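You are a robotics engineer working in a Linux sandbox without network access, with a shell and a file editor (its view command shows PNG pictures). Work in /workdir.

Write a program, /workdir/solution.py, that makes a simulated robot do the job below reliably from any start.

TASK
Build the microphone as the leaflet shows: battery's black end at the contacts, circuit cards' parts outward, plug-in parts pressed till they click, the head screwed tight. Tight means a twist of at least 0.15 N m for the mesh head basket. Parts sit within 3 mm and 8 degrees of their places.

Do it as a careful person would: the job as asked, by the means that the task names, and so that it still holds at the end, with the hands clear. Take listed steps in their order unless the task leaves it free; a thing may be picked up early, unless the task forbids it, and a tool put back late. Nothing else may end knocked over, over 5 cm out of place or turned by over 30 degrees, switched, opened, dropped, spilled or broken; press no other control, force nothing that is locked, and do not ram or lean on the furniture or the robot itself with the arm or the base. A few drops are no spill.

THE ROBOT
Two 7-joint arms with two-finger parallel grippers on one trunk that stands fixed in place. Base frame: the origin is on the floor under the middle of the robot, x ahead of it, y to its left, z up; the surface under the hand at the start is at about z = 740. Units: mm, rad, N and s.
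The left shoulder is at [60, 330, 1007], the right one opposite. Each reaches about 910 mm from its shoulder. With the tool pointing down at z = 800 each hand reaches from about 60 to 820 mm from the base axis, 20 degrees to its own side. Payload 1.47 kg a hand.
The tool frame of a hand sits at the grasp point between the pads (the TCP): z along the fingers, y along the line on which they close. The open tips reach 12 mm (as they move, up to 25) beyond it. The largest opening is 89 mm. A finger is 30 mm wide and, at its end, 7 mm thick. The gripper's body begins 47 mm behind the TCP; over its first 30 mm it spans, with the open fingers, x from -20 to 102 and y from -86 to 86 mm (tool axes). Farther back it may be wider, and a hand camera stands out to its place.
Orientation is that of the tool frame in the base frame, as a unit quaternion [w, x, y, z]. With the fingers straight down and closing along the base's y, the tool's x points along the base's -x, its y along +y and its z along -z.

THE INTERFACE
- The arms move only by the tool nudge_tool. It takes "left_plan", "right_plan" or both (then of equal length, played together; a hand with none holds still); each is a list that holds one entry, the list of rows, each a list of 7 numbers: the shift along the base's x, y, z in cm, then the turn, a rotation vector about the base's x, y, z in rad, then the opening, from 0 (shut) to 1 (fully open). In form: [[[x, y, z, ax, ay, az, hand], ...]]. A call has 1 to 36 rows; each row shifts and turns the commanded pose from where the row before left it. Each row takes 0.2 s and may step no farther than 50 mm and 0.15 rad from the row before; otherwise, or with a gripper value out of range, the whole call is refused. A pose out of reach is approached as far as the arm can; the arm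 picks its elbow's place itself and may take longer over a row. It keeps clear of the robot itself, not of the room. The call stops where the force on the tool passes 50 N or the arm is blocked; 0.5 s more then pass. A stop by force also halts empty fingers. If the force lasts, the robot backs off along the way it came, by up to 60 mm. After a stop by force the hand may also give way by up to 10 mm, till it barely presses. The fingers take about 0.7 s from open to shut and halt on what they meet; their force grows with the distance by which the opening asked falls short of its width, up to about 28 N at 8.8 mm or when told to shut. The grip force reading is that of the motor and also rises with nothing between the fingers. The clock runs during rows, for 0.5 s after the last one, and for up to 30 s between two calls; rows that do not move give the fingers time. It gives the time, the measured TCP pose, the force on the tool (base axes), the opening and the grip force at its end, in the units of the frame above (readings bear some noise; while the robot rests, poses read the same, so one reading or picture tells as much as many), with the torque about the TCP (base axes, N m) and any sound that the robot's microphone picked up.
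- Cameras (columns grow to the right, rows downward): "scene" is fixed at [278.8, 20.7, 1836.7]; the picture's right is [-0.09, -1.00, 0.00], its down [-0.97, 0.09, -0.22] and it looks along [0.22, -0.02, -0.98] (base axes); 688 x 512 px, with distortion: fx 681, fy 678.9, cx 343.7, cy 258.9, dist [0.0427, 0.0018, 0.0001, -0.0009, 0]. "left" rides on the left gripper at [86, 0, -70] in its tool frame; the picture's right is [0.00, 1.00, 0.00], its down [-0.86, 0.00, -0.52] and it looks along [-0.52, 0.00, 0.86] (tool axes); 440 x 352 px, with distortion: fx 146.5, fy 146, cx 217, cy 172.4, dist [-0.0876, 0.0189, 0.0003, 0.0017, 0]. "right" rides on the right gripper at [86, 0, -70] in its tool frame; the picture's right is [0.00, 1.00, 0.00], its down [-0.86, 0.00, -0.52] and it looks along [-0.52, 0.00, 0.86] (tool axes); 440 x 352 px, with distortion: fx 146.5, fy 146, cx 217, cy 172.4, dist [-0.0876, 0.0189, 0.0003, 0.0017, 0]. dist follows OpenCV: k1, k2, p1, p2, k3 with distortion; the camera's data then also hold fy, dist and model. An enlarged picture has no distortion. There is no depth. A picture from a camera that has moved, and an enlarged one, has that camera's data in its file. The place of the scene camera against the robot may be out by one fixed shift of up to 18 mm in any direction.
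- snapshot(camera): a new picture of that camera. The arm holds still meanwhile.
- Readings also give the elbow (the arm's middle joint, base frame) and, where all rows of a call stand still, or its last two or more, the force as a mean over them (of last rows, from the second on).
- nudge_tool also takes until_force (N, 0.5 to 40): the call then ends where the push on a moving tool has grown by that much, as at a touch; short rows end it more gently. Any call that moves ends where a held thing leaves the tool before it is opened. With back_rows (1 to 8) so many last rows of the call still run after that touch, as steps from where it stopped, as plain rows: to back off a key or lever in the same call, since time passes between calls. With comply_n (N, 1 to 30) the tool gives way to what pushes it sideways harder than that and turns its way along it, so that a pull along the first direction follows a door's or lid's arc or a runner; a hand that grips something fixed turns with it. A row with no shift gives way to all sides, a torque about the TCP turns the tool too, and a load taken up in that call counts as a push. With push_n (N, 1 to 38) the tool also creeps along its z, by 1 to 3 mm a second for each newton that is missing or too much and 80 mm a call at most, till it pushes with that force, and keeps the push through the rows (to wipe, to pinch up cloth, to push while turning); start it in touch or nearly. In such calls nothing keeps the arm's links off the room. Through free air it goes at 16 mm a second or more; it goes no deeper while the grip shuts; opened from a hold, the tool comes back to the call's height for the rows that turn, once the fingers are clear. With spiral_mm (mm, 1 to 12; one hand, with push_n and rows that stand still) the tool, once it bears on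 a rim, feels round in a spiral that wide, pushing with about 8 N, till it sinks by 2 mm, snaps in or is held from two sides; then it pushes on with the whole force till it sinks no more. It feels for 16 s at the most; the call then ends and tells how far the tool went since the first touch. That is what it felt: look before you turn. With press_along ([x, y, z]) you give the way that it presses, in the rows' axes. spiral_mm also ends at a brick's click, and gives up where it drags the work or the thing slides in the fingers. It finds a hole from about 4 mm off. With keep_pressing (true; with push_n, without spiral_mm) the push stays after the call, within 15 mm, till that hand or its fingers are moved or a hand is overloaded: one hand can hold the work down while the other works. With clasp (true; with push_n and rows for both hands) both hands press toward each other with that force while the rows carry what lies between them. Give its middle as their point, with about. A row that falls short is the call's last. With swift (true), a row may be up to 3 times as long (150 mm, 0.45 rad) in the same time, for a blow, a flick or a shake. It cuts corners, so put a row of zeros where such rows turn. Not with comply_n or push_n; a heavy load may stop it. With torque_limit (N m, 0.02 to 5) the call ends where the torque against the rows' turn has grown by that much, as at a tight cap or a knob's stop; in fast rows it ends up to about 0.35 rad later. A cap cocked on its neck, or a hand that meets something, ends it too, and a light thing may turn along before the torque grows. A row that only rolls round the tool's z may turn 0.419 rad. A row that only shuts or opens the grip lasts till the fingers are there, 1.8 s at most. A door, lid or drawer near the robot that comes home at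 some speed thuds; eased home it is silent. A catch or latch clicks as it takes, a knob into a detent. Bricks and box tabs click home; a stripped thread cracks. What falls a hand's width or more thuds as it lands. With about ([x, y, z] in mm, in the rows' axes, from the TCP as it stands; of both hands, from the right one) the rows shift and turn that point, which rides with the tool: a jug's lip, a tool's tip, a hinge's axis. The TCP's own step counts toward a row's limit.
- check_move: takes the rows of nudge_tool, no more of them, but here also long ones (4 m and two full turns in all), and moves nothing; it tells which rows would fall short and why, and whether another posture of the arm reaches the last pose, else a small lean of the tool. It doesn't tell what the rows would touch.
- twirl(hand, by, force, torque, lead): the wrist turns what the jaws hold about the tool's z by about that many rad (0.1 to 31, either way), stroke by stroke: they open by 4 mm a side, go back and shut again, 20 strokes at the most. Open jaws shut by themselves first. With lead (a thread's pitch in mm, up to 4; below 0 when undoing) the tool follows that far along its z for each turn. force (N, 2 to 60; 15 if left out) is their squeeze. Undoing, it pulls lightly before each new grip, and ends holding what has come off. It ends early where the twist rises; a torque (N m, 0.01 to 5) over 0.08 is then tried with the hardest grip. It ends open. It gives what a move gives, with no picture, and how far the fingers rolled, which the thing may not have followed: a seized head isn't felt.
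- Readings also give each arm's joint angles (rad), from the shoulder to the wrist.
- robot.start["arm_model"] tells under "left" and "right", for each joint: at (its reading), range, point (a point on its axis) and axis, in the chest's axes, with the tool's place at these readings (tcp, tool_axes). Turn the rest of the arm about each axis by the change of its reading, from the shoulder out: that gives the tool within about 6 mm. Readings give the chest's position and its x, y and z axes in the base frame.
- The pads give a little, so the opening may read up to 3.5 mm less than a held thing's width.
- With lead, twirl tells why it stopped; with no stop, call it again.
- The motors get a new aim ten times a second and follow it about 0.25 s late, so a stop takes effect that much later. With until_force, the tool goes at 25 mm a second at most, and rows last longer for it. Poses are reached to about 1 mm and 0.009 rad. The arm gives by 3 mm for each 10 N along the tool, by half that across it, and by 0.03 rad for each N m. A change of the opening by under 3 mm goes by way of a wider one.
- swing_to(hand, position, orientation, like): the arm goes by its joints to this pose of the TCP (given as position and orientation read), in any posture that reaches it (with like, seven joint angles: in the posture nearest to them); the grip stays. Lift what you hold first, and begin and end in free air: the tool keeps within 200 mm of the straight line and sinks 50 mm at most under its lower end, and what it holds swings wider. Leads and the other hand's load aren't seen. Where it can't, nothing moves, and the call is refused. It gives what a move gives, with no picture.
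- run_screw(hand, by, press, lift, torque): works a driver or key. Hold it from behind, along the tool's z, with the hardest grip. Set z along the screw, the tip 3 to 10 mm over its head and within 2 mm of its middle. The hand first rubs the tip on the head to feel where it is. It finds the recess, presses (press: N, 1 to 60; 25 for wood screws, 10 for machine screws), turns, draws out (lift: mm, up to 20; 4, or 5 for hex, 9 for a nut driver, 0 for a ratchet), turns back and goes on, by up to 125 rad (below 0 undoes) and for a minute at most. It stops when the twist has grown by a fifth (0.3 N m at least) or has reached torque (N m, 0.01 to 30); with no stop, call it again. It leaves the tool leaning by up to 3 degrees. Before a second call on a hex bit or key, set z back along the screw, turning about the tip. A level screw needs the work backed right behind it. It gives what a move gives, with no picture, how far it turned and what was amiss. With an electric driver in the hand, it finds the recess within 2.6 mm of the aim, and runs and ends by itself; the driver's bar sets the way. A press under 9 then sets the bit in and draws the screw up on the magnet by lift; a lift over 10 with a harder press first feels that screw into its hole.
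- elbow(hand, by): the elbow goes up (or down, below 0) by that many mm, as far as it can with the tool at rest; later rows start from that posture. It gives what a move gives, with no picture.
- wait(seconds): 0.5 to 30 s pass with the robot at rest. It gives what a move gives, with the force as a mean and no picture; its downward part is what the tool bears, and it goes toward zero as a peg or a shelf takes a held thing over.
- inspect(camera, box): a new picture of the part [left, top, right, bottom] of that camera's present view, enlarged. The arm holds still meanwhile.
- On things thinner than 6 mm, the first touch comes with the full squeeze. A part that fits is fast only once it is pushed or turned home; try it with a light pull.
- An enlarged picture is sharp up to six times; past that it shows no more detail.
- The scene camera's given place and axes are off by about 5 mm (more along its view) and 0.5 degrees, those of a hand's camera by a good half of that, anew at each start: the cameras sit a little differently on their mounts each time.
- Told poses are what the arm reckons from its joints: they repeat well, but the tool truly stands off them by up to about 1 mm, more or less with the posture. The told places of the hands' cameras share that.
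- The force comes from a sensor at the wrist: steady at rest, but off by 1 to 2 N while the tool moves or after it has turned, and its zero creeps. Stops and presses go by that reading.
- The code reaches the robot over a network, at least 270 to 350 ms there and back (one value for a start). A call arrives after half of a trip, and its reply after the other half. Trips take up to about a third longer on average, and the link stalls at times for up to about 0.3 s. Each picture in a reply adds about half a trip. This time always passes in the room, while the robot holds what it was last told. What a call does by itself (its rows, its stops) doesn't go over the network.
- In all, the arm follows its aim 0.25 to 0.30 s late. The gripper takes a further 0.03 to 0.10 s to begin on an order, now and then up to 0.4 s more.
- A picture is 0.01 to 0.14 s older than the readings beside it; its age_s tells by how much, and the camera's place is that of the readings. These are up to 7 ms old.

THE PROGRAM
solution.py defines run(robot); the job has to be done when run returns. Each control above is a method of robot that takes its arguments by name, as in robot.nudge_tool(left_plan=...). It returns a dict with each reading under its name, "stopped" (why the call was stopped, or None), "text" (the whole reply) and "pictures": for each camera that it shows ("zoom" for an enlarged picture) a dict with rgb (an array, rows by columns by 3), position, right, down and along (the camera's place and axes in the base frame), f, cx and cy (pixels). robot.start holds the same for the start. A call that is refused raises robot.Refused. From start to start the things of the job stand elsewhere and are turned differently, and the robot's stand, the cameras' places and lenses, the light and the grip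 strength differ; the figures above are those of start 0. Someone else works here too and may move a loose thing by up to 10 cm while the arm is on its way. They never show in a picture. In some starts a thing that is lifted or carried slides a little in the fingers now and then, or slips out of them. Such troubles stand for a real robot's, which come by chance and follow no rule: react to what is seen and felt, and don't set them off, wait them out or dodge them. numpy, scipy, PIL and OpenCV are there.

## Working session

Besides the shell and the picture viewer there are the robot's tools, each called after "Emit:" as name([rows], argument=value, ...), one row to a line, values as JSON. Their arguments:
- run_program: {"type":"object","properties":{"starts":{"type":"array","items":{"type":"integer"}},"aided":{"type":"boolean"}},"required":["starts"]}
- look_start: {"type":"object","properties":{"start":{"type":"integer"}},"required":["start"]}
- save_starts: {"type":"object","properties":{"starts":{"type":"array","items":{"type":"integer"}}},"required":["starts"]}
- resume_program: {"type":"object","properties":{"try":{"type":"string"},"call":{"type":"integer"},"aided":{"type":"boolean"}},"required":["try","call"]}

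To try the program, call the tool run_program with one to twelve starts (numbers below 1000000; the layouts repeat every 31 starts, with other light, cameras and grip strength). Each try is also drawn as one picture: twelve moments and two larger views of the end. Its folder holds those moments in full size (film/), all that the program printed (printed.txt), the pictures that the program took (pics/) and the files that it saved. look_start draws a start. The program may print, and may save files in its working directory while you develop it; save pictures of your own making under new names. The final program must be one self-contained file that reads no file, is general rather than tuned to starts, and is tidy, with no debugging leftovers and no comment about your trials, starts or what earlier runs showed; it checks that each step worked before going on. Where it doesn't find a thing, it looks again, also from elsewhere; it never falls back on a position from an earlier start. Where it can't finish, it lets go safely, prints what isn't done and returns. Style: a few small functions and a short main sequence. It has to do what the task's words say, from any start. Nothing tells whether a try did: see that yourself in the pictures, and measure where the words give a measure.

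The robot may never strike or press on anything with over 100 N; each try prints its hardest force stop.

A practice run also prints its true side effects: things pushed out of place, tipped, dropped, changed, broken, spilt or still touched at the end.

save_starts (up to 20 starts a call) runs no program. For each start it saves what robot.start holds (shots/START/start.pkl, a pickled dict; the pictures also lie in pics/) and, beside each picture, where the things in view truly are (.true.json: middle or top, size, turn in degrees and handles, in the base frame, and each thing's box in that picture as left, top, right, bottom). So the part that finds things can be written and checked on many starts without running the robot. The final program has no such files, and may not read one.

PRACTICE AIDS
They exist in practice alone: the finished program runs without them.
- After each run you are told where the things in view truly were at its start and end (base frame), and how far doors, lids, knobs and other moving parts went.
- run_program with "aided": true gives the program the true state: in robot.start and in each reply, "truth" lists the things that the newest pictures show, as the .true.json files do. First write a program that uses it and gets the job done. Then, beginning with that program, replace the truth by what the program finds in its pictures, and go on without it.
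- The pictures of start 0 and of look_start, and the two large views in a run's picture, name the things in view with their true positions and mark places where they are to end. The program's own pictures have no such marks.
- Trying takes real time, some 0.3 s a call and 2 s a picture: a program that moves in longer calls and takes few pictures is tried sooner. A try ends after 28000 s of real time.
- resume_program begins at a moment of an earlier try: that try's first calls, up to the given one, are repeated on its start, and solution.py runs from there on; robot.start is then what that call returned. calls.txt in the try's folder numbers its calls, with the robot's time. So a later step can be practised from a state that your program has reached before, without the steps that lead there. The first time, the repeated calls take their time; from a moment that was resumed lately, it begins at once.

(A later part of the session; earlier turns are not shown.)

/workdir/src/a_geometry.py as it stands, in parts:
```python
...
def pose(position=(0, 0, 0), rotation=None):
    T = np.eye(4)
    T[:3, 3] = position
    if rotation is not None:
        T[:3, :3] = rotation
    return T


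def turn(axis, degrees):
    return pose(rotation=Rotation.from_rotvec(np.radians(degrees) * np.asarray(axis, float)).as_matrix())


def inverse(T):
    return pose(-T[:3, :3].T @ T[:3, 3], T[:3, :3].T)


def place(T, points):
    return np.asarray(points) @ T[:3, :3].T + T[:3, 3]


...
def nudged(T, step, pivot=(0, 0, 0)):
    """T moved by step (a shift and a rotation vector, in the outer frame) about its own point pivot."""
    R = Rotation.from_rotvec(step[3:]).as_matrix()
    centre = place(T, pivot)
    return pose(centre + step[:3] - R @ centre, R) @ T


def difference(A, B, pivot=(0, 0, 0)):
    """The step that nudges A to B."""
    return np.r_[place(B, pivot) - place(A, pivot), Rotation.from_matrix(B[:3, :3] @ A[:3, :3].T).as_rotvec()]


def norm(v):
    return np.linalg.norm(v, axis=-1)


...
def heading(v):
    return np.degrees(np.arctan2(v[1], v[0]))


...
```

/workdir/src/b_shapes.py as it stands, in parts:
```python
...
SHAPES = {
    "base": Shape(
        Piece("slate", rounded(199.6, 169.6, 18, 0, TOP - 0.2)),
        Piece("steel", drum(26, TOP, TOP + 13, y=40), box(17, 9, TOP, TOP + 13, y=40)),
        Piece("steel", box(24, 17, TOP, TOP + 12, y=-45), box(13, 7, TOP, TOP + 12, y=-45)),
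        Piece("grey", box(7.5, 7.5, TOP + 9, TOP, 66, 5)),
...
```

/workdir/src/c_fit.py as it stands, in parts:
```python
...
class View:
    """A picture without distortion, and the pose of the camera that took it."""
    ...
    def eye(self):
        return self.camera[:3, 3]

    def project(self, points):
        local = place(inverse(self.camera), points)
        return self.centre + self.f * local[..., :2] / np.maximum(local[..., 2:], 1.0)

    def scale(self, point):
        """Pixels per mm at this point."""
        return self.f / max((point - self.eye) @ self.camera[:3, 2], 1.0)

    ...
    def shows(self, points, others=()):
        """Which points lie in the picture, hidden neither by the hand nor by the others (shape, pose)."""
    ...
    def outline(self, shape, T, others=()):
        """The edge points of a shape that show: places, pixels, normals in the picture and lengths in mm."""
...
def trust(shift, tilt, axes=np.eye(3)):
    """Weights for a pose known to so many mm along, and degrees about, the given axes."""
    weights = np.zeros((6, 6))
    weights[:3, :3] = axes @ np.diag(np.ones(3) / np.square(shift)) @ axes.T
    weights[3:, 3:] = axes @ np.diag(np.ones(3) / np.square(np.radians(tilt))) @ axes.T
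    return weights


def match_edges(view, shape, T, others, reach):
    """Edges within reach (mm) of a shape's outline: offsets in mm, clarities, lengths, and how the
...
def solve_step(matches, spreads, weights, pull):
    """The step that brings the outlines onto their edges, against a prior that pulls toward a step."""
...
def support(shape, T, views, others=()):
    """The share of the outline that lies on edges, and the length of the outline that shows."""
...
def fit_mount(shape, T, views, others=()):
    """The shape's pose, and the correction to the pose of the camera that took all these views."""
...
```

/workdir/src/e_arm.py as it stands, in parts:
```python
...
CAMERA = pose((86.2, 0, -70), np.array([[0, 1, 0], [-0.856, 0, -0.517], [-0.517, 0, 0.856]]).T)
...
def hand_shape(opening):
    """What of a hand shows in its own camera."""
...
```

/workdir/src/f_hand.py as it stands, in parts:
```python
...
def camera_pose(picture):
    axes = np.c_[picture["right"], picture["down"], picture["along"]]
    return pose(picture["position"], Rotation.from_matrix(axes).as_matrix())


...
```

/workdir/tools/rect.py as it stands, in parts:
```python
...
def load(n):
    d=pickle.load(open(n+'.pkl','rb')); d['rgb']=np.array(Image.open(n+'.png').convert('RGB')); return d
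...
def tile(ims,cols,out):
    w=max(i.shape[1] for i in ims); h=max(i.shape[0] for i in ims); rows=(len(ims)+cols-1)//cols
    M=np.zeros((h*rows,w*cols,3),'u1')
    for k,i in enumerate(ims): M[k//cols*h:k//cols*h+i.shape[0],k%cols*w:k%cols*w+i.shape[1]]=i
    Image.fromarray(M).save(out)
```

```bash
cd /workdir && cat tools/*.py && ls runs/007_start4 runs/006_start4 | head -250 | tr '\n' ' ' && cat shots/4/pics/*scene*.true.json | head -c 5000
```

```text
import json,glob,pickle
import numpy as np
T={}
for s in range(31):
    th={}
    try:
        for c in ['scene','left','right']:
            for t in json.load(open(f'shots/{s}/pics/000_{c}.true.json'))['things']:
                th[(t['name'],tuple(t['centre']))]=t
    except FileNotFoundError: continue
    T[s]=list(th.values())
names=sorted({t['name'] for s in T for t in T[s]})
for n in names:
    print(n, [t['size'] for t in T[0] if t['name']==n][:1])
    print('  ', ' | '.join(f"{s}:{t['centre'][0]:.0f},{t['centre'][1]:.0f},{t['centre'][2]:.0f} y{t['yaw']:.0f} t{t['tilt']}" for s in T for t in T[s] if t['name']==n))
for s in T:
    d=pickle.load(open(f'shots/{s}/start.pkl','rb'))
    p=d['pictures']['scene']
    print(s,len(T[s]),p['position'],p['along'],p['right'][:2],p['f'],p['rgb'].shape,d['pictures']['left']['f'],d['left_position'],d['right_position'],d['chest position'][2])
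import sys
from PIL import Image, ImageDraw
def mont(files,out,cols,scale=1.0,label=True):
    ims=[Image.open(f).convert('RGB') for f in files]
    ims=[i.resize((int(i.width*scale),int(i.height*scale)),Image.LANCZOS) for i in ims]
    w=max(i.width for i in ims);h=max(i.height for i in ims)
    rows=(len(ims)+cols-1)//cols
    M=Image.new('RGB',(w*cols,h*rows))
    d=ImageDraw.Draw(M)
    for k,i in enumerate(ims):
        M.paste(i,((k%cols)*w,(k//cols)*h))
        if label: d.text(((k%cols)*w+3,(k//cols)*h+3),'/'.join(files[k].split('/')[-3:]),fill=(255,255,0))
    M.save(out)
if __name__=='__main__':
    mont(sys.argv[4:],sys.argv[1],int(sys.argv[2]),float(sys.argv[3]))
import numpy as np, pickle, cv2
from PIL import Image
from scipy.spatial.transform import Rotation as Rot
def quat2R(q): return Rot.from_quat([q[1],q[2],q[3],q[0]]).as_matrix()
def load(n):
    d=pickle.load(open(n+'.pkl','rb')); d['rgb']=np.array(Image.open(n+'.png').convert('RGB')); return d
def proj(p,X):
    v=X-p['position']; z=v@p['along']; x=v@p['right']/z; y=v@p['down']/z
    if 'dist' in p:
        k=p['dist']; r2=x*x+y*y; f=1+k[0]*r2+k[1]*r2*r2
        x,y=x*f+2*k[2]*x*y+k[3]*(r2+2*x*x),y*f+k[2]*(r2+2*y*y)+2*k[3]*x*y
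    return p['cx']+p['f']*x,p['cy']+p.get('fy',p['f'])*y
def rect(p,O,ex,ey,xr,yr,s=4,grid=10,gamma=1):
    xs=np.arange(xr[0],xr[1],1/s); ys=np.arange(yr[1],yr[0],-1/s)
    X=np.array(O)+xs[None,:,None]*np.array(ex)+ys[:,None,None]*np.array(ey)
    u,v=proj(p,X)
    im=cv2.remap(p['rgb'],u.astype('f4'),v.astype('f4'),cv2.INTER_CUBIC)
    im=(255*(im/255)**gamma).astype('u1'); ov=im.copy()
    for x in np.arange(np.ceil(xr[0]/grid)*grid,xr[1],grid):
        c=int(round((x-xr[0])*s)); cv2.line(ov,(c,0),(c,im.shape[0]),(0,255,255) if x else (255,0,255),1)
    for y in np.arange(np.ceil(yr[0]/grid)*grid,yr[1],grid):
        c=int(round((yr[1]-y)*s)); cv2.line(ov,(0,c),(im.shape[1],c),(0,255,255) if y else (255,0,255),1)
    im=cv2.addWeighted(im,.7,ov,.3,0)
    for x in np.arange(np.ceil(xr[0]/grid)*grid,xr[1],grid): cv2.putText(im,f'{x:.0f}',(int((x-xr[0])*s)-8,10),0,.33,(255,255,0))
    for y in np.arange(np.ceil(yr[0]/grid)*grid,yr[1],grid): cv2.putText(im,f'{y:.0f}',(0,int((yr[1]-y)*s)+4),0,.33,(255,255,0))
    return im
def tile(ims,cols,out):
    w=max(i.shape[1] for i in ims); h=max(i.shape[0] for i in ims); rows=(len(ims)+cols-1)//cols
    M=np.zeros((h*rows,w*cols,3),'u1')
    for k,i in enumerate(ims): M[k//cols*h:k//cols*h+i.shape[0],k%cols*w:k%cols*w+i.shape[1]]=i
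    Image.fromarray(M).save(out)
runs/006_start4: basket_0.pkl basket_0.png basket_45.pkl basket_45.png basket_90.pkl basket_90.png basket_bot.pkl basket_bot.png basket_own.pkl basket_own.png basket_ownfull.pkl basket_ownfull.png batterycover_0.pkl batterycover_0.png batterycover_45.pkl batterycover_45.png batterycover_90.pkl batterycover_90.png batterycover_bot.pkl batterycover_bot.png batterycover_own.pkl batterycover_own.png batterycover_ownfull.pkl batterycover_ownfull.png brass_0.pkl brass_0.png brass_45.pkl brass_45.png brass_90.pkl brass_90.png brass_bot.pkl brass_bot.png brass_own.pkl brass_own.png brass_ownfull.pkl brass_ownfull.png calls.txt card_0.pkl card_0.png card_45.pkl card_45.png card_90.pkl card_90.png card_bot.pkl card_bot.png card_own.pkl card_own.png card_ownfull.pkl card_ownfull.png deck_0.pkl deck_0.png deck_45.pkl deck_45.png deck_90.pkl deck_90.png deck_bot.pkl deck_bot.png deck_own.pkl deck_own.png deck_ownfull.pkl deck_ownfull.png film film.png frame_0.pkl frame_0.png frame_45.pkl frame_45.png frame_90.pkl frame_90.png frame_bot.pkl frame_bot.png frame_lo0.pkl frame_lo0.png frame_lo90.pkl frame_lo90.png frame_own.pkl frame_own.png frame_ownfull.pkl frame_ownfull.png knob_0.pkl knob_0.png knob_45.pkl knob_45.png knob_90.pkl knob_90.png knob_bot.pkl knob_bot.png knob_own.pkl knob_own.png knob_ownfull.pkl knob_ownfull.png log.txt microphonecapsule_0.pkl microphonecapsule_0.png microphonecapsule_45.pkl microphonecapsule_45.png microphonecapsule_90.pkl microphonecapsule_90.png microphonecapsule_bot.pkl microphonecapsule_bot.png microphonecapsule_own.pkl microphonecapsule_own.png microphonecapsule_ownfull.pkl microphonecapsule_ownfull.png mute_0.pkl mute_0.png mute_45.pkl mute_45.png mute_90.pkl mute_90.png mute_bot.pkl mute_bot.png mute_own.pkl mute_own.png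 mute_ownfull.pkl mute_ownfull.png ninevolt_0.pkl ninevolt_0.png ninevolt_45.pkl ninevolt_45.png ninevolt_90.pkl ninevolt_90.png ninevolt_bot.pkl ninevolt_bot.png ninevolt_own.pkl ninevolt_own.png ninevolt_ownfull.pkl ninevolt_ownfull.png pics pop_0.pkl pop_0.png pop_45.pkl pop_45.png pop_90.pkl pop_90.png pop_lo0.pkl pop_lo0.png pop_lo90.pkl pop_lo90.png pop_own.pkl pop_own.png pop_ownfull.pkl pop_ownfull.png printed.txt rubber_0.pkl rubber_0.png rubber_45.pkl rubber_45.png rubber_90.pkl rubber_90.png rubber_bot.pkl rubber_bot.png rubber_own.pkl rubber_own.png rubber_ownfull.pkl rubber_ownfull.png saddle_0.pkl saddle_0.png saddle_45.pkl saddle_45.png saddle_90.pkl saddle_90.png saddle_bot.pkl saddle_bot.png saddle_own.pkl saddle_own.png saddle_ownfull.pkl saddle_ownfull.png solution.py tube_0.pkl tube_0.png tube_45.pkl tube_45.png tube_90.pkl tube_90.png tube_bot.pkl tube_bot.png tube_own.pkl tube_own.png tube_ownfull.pkl tube_ownfull.png  runs/007_start4: calls.txt detail0_0.jpg detail0_0.pkl detail0_1.jpg detail0_1.pkl detail0_2.jpg detail0_2.pkl detail0_3.jpg detail0_3.pkl detail1_0.jpg detail1_0.pkl detail1_1.jpg detail1_1.pkl detail1_2.jpg detail1_2.pkl detail1_3.jpg detail1_3.pkl detail2_0.jpg detail2_0.pkl detail2_1.jpg detail2_1.pkl detail2_2.jpg detail2_2.pkl detail2_3.jpg detail2_3.pkl detail3_0.jpg detail3_0.pkl detail3_1.jpg detail3_1.pkl detail3_2.jpg detail3_2.pkl detail3_3.jpg detail3_3.pkl detail4_0.jpg detail4_0.pkl detail4_1.jpg detail4_1.pkl detail4_2.jpg detail4_2.pkl detail4_3.jpg detail4_3.pkl detail5_0.jpg detail5_0.pkl detail5_1.jpg detail5_1.pkl detail5_2.jpg detail5_2.pkl detail5_3.jpg detail5_3.pkl detail6_0.jpg detail6_0.pkl detail6_1.jpg detail6_1.pkl detail6_2.jpg detail6_2.pkl detail6_3.jpg detail6_3.pkl detail7_0.jpg detail7_0.pkl detail7_1.jpg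 detail7_1.pkl detail7_2.jpg detail7_2.pkl detail7_3.jpg detail7_3.pkl detail8_0.jpg {"time_s": 0.0, "things": [{"name": "microphone desk base", "centre": [550.0, -60.0, 768.0], "size": [200.0, 170.0, 39.0], "yaw": -90.0, "tilt": 0, "foot_top_z": [749.0, 788.0], "box": [303, 232, 445, 334]}, {"name": "rubber damping ring", "centre": [681.0, 29.0, 756.0], "size": [44.0, 42.0, 13.0], "yaw": -124.0, "tilt": 0, "foot_top_z": [749.0, 762.0], "box": [363, 203, 387, 228]}, {"name": "preamp circuit card", "centre": [631.0, 200.0, 780.0], "size": [28.0, 8.0, 62.0], "yaw": -90.0, "tilt": 2, "foot_top_z": [749.0, 811.0], "box": [278, 167, 293, 187]}, {"name": "preamp circuit card", "centre": [631.0, 275.0, 780.0], "size": [28.0, 8.0, 62.0], "yaw": -90.0, "tilt": 2, "foot_top_z": [749.0, 811.0], "box": [245, 145, 261, 166]}, {"name": "microphone body tube", "centre": [389.0, 312.0, 785.0], "size": [48.0, 47.0, 72.0], "yaw": -124.0, "tilt": 0, "foot_top_z": [749.0, 821.0], "box": [134, 239, 159, 263]}, {"name": "brass trim ring", "centre": [535.0, -245.0, 765.0], "size": [52.0, 51.0, 8.0], "yaw": -90.0, "tilt": 0, "foot_top_z": [761.0, 769.0], "box": [441, 351, 474, 382]}, {"name": "nine volt battery", "centre": [576.0, 158.0, 758.0], "size": [26.0, 49.0, 17.0], "yaw": -166.0, "tilt": 0, "foot_top_z": [749.0, 766.0], "box": [270, 207, 299, 231]}, {"name": "microphone frame", "centre": [343.0, 207.0, 796.0], "size": [48.0, 48.0, 112.0], "yaw": -172.0, "tilt": 0, "foot_top_z": [740.0, 852.0], "box": [158, 278, 194, 315]}, {"name": "capsule deck", "centre": [384.0, 79.0, 758.0], "size": [52.0, 52.0, 19.0], "yaw": -15.0, "tilt": 0, "foot_top_z": [749.0, 768.0], "box": [239, 313, 269, 343]}, {"name": "capsule saddle", "centre": [643.0, 316.0, 761.0], "size": [18.0, 13.0, 25.0], "yaw": 25.0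, "tilt": 0, "foot_top_z": [749.0, 774.0], "box": [236, 139, 246, 153]}, {"name": "microphone capsule", "centre": [680.0, 205.0, 754.0], "size": [30.0, 10.0, 40.0], "yaw": 137.0, "tilt": 90, "foot_top_z": [749.0, 759.0], "box": [291, 155, 307, 175]}, {"name": "mesh head basket", "centre": [452.0, -258.0, 785.0], "size": [52.0, 51.0, 73.0], "yaw": -107.0, "tilt": 0, "foot_top_z": [749.0, 822.0], "box": [424, 393, 454, 402]}, {"name": "battery cover", "centre": [426.0, 167.0, 760.0], "size": [41.0, 64.0, 22.0], "yaw": 129.0, "tilt": 0, "foot_top_z": [749.0, 771.0], "box": [216, 260, 241, 298]}, {"name": "gain knob", "centre": [331.0, -155.0, 749.0], "size": [26.0, 26.0, 18.0], "yaw": 116.0, "tilt": 0, "foot_top_z": [740.0, 758.0]}, {"name": "mute button cap", "centre": [532.0, -448.0, 756.0], "size": [18.0, 18.0, 15.0], "yaw": 123.0, "tilt": 0, "foot_top_z": [749.0, 764.0], "box": [553, 437, 568, 449]}, {"name": "pop filter", "centre": [595.0, -380.0, 850.0], "size": [90.0, 14.0, 198.0], "yaw": -90.0, "tilt": 0, "foot_top_z": [751.0, 949.0], "box": [538, 352, 607, 396]}]}
```

View /workdir/runs/007_start4/scene.jpg

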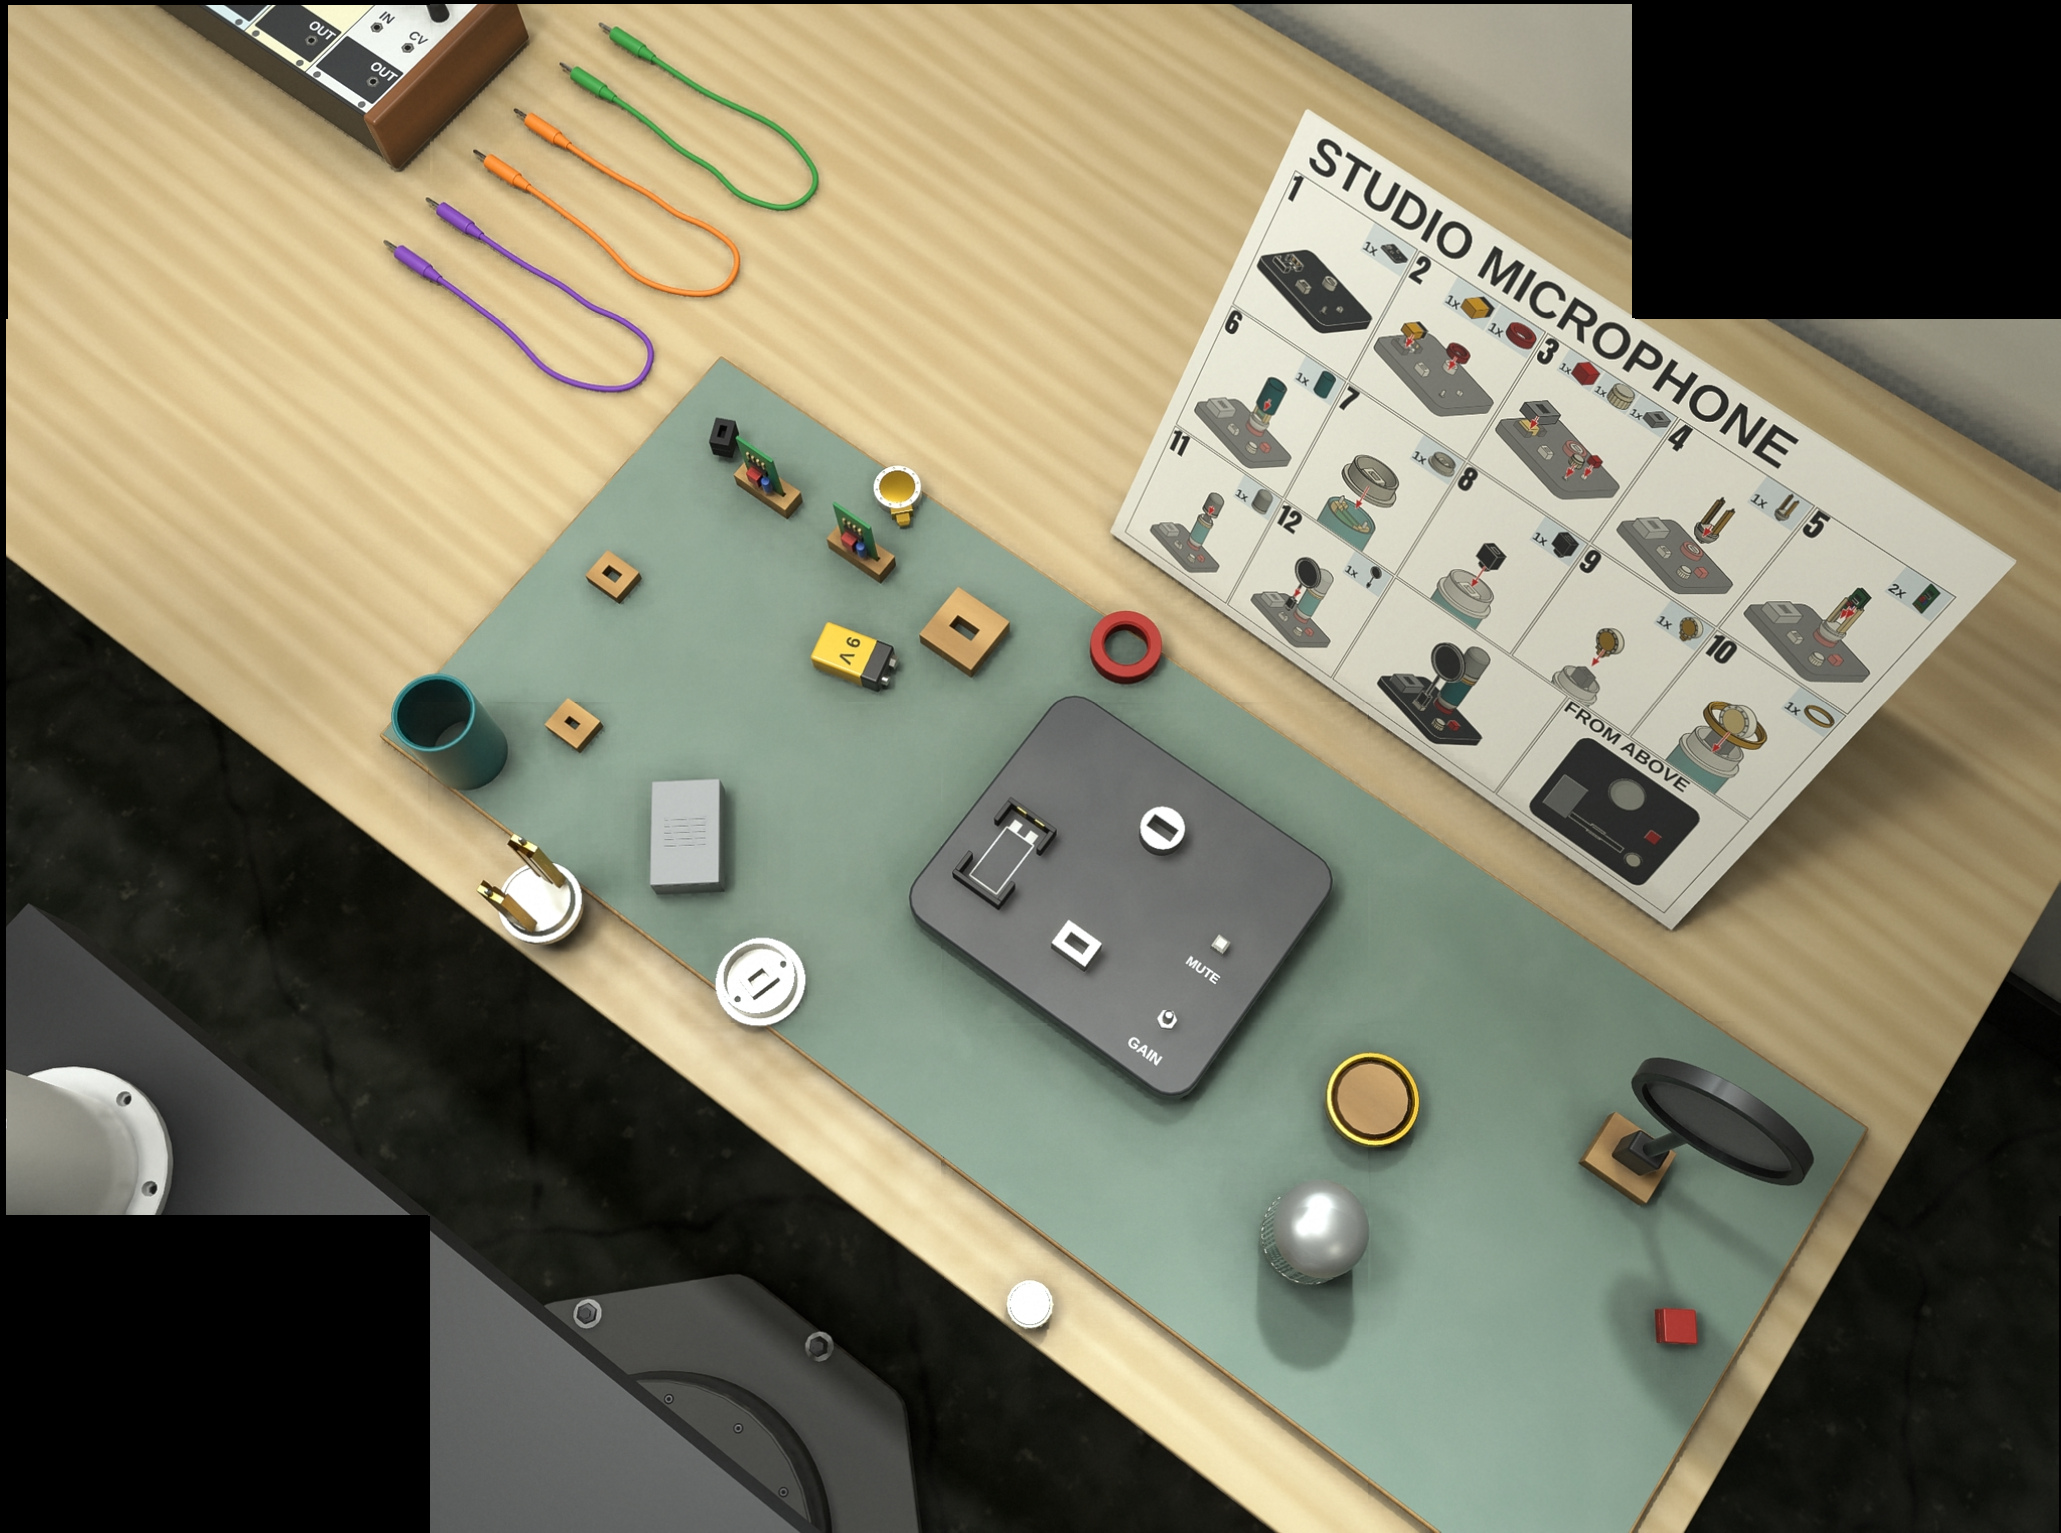

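```bash
cd /workdir && cat > tools/lib.py <<'EOF'
import sys,glob,pickle,os,time
sys.path.insert(0,'/workdir/tools')
exec(''.join(open(f).read() for f in sorted(glob.glob('/workdir/src/*.py'))))
from rect import tile
np.set_printoptions(precision=2,suppress=True,linewidth=200)
def loadview(n,mount=None,hand=True):
    d=pickle.load(open(n+'.pkl','rb'))
    if 'camera' in d:
        rgb=cv2.imread(n+'.jpg')[...,::-1].copy()
        cam=d['camera'] if mount is None else d['tool']@mount
        v=View(rgb,cam,d['f'],d['centre'],[(hand_shape(d['opening']),d['tool'])] if 'opening' in d and hand else [])
        v.tool=d['tool']
    else:
        rgb=cv2.imread(n+'.png')[...,::-1].copy()
        v=View(rgb,camera_pose(d),d['f'],(d['cx'],d['cy']))
    v.d=d; v.name=n
    return v
def overlay(v,items,k=2,crop=None,gamma=1,others=()):
    im=cv2.resize((255*(v.rgb/255.)**gamma).astype('u1'),None,fx=k,fy=k,interpolation=cv2.INTER_CUBIC)
    for n,(s,T) in enumerate(items):
        p,uv,nn,l=v.outline(s,T,[o for o in items if o[1] is not T]+list(others))
        for u in (uv+.5)*k-.5: cv2.circle(im,(int(u[0]*16),int(u[1]*16)),10,[(255,0,255),(0,255,255),(255,255,0),(0,255,0)][n%4],-1,cv2.LINE_AA,4)
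    if crop is not None:
        c=(v.project(crop[0])*k).astype(int); h=int(crop[1]*v.scale(crop[0])*k)
        im=im[max(0,c[1]-h):c[1]+h,max(0,c[0]-h):c[0]+h]
    return im
def sp(T):
    z=T[:3,2]; return f"({T[0,3]:.2f},{T[1,3]:.2f},{T[2,3]:.2f}) yaw {heading(T[:3,0]):.2f} z({z[0]:.3f},{z[1]:.3f},{z[2]:.2f})"
EOF
cat > /tmp/a.py <<'EOF'
exec(open('/workdir/tools/lib.py').read())
R='runs/007_start4/'
T=pose((550,-60,749))@turn(Z,-90)
vs=[loadview(R+f'left{k}') for k in range(9)]
tile([overlay(v,[(SHAPES['base'],T)],1.5) for v in vs],3,'view/a.png')
EOF
python3 /tmp/a.py
```

```text
(no output)
```

View /workdir/view/a.png

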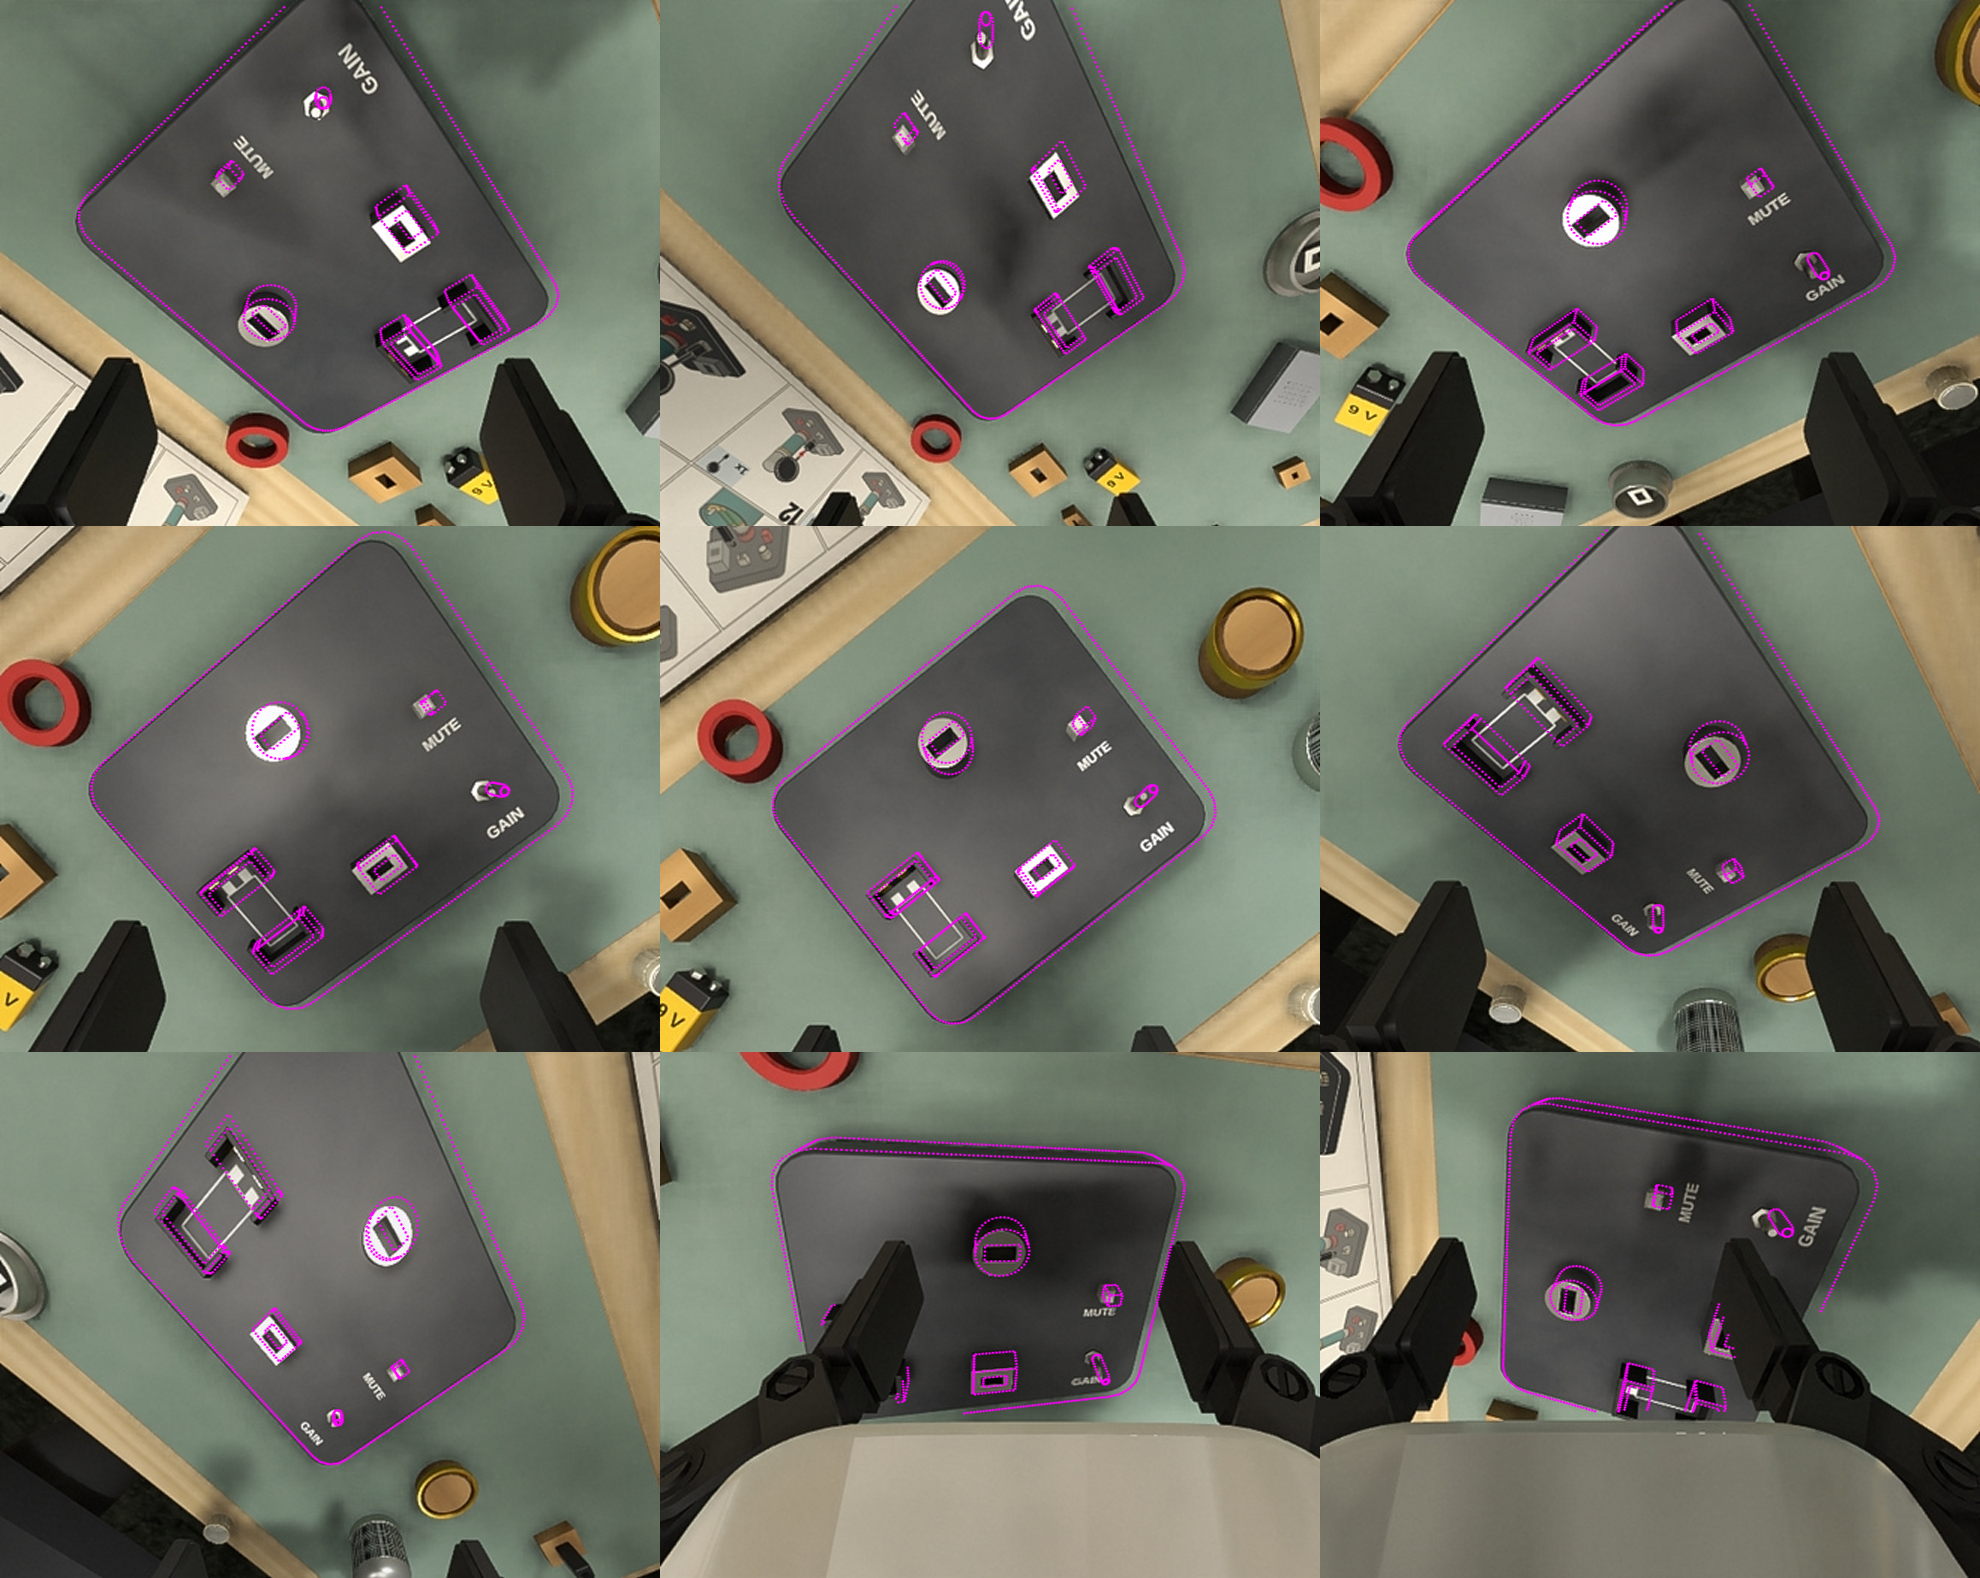

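```bash
cd /workdir && cat >> tools/lib.py <<'EOF'
def fitdims(make,P,free,groups,reach=(2,1,.6,.6),spread=None,sigma=1.0,mounts=True,poseprior=None,verbose=True,viewshift=0):
    """groups: list of dict(T=pose, views=[...], others=[]); each view has .key naming its camera"""
    P=dict(P); keys=sorted({v.key for g in groups for v in g['views'] if v.key}) if mounts else []
    allv=[v for g in groups for v in g['views']]
    nP=len(free); n=nP+6*len(groups)+6*len(keys)+(3*len(allv) if viewshift else 0); P0=dict(P); M={k:np.eye(4) for k in keys}
    for g in groups: g.setdefault('T0',g['T'])
    for v in allv: v.sh=np.zeros(3)
    for w in reach:
        s=make(P); trees=[]
        for f in free:
            e=make({**P,f:P[f]+.02}).edges; trees.append((cKDTree(np.c_[e[:,:3],np.abs(e[:,3:6])*5]),e))
        ms=[]; W=np.zeros((n,n)); pull=np.zeros(n)
        for i,f in enumerate(free): W[i,i]=1/sigma**2; pull[i]=P0[f]-P[f]
        for gi,g in enumerate(groups):
            T=g['T']; a=nP+6*gi; W[a:a+6,a:a+6]=g.get('W',trust(10,3)); pull[a:a+6]=difference(T,g['T0'],s.centre)
            for v in g['views']:
                off,cl,ln,sl=match_edges(v,s,T,g.get('others',()),w*1.5)
                if not len(off): continue
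                rows=s.outline(place(inverse(T),v.eye)); rows=rows[v.shows(place(T,rows[:,:3]),g.get('others',()))]
                J=np.zeros((len(off),n)); J[:,a:a+6]=sl[:,:6]
                if v.key in keys: b=nP+6*len(groups)+6*keys.index(v.key); J[:,b:b+6]=sl[:,6:]
                if viewshift: b=nP+6*len(groups)+6*len(keys)+3*allv.index(v); J[:,b:b+3]=sl[:,6:9]
                for i,(tr,e) in enumerate(trees):
                    k=tr.query(np.c_[rows[:,:3],np.abs(rows[:,3:6])*5])[1]; d=e[k,:3]-rows[:,:3]
                    d-=rows[:,3:6]*np.sum(d*rows[:,3:6],1)[:,None]; d[norm(d)>.1]=0
                    J[:,i]=np.sum((d/.02)@T[:3,:3].T*sl[:,:3],1)
                ms.append((off,cl,ln,J))
        for ki,k in enumerate(keys):
            b=nP+6*len(groups)+6*ki; W[b:b+6,b:b+6]=trust(4,.5); pull[b:b+6]=difference(M[k],np.eye(4))
        if viewshift:
            for vi,v in enumerate(allv):
                b=nP+6*len(groups)+6*len(keys)+3*vi; W[b:b+3,b:b+3]=np.eye(3)/viewshift**2; pull[b:b+3]=-v.sh
        st=solve_step(ms,np.geomspace(w/2,max(w/4,.15),6),W,pull)
        for i,f in enumerate(free): P[f]+=st[i]
        for gi,g in enumerate(groups): g['T']=nudged(g['T'],st[nP+6*gi:nP+6*gi+6],s.centre)
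        for ki,k in enumerate(keys):
            b=nP+6*len(groups)+6*ki; ch=nudged(np.eye(4),st[b:b+6]); M[k]=M[k]@ch
            for v in allv:
                if v.key==k: v.camera=v.camera@ch
        if viewshift:
            for vi,v in enumerate(allv):
                b=nP+6*len(groups)+6*len(keys)+3*vi; v.sh+=st[b:b+3]; v.camera=v.camera@pose(st[b:b+3])
    if verbose:
        print(' '.join(f'{f}={P[f]:.2f}' for f in free))
        for k in keys: d=difference(np.eye(4),M[k]); print(k,d[:3],np.degrees(d[3:]))
    return P,M
EOF
cat > /tmp/a.py <<'EOF'
exec(open('/workdir/tools/lib.py').read())
R='runs/007_start4/'
s=SHAPES['base']
for h in('left','right'):
  T=pose((550,-60,749))@turn(Z,-90)
  vs=[loadview(f[:-4]) for f in sorted(glob.glob(R+h+'?.pkl'))]
  t=time.time(); T,M=fit_mount(s,T,vs); d=difference(np.eye(4),M); print(sp(T),d[:3],np.degrees(d[3:]),time.time()-t)
  print([np.round(support(s,T,[v]),2) for v in vs])
  if h=='left':
    ds=[loadview(R+f'detail{k}_{j}',CAMERA@M) for j in range(4) for k in (0,2,3,5,7)]
    tile([overlay(v,[(s,T)],.9,gamma=.7) for v in ds],5,'view/a.png')
EOF
python3 /tmp/a.py
```

```text
(550.28,-59.49,750.46) yaw -89.82 z(0.001,0.003,1.00) [ 1.23 -2.26 -6.51] [-0.37  0.39 -0.21] 0.22796058654785156
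[array([   0.29, 1599.35]), array([   0.72, 1605.45]), array([   0.58, 1733.63]), array([   0.58, 1628.27]), array([   0.63, 1742.55]), array([   0.65, 1657.69]), array([   0.74, 1753.68]), array([   0.58, 1223.75]), array([   0.62, 1192.68])]
(549.55,-59.79,750.43) yaw -89.97 z(0.001,0.006,1.00) [ 1.56 -0.67 -1.35] [-0.06  0.07  0.18] 0.22308659553527832
[array([   0.59, 1896.3 ]), array([   0.69, 1682.2 ]), array([   0.62, 1816.63]), array([   0.67, 1644.22]), array([   0.64, 1764.3 ]), array([   0.64, 1665.4 ]), array([   0.65, 1534.64]), array([   0.59, 1460.98]), array([   0.62, 1571.66])]
```

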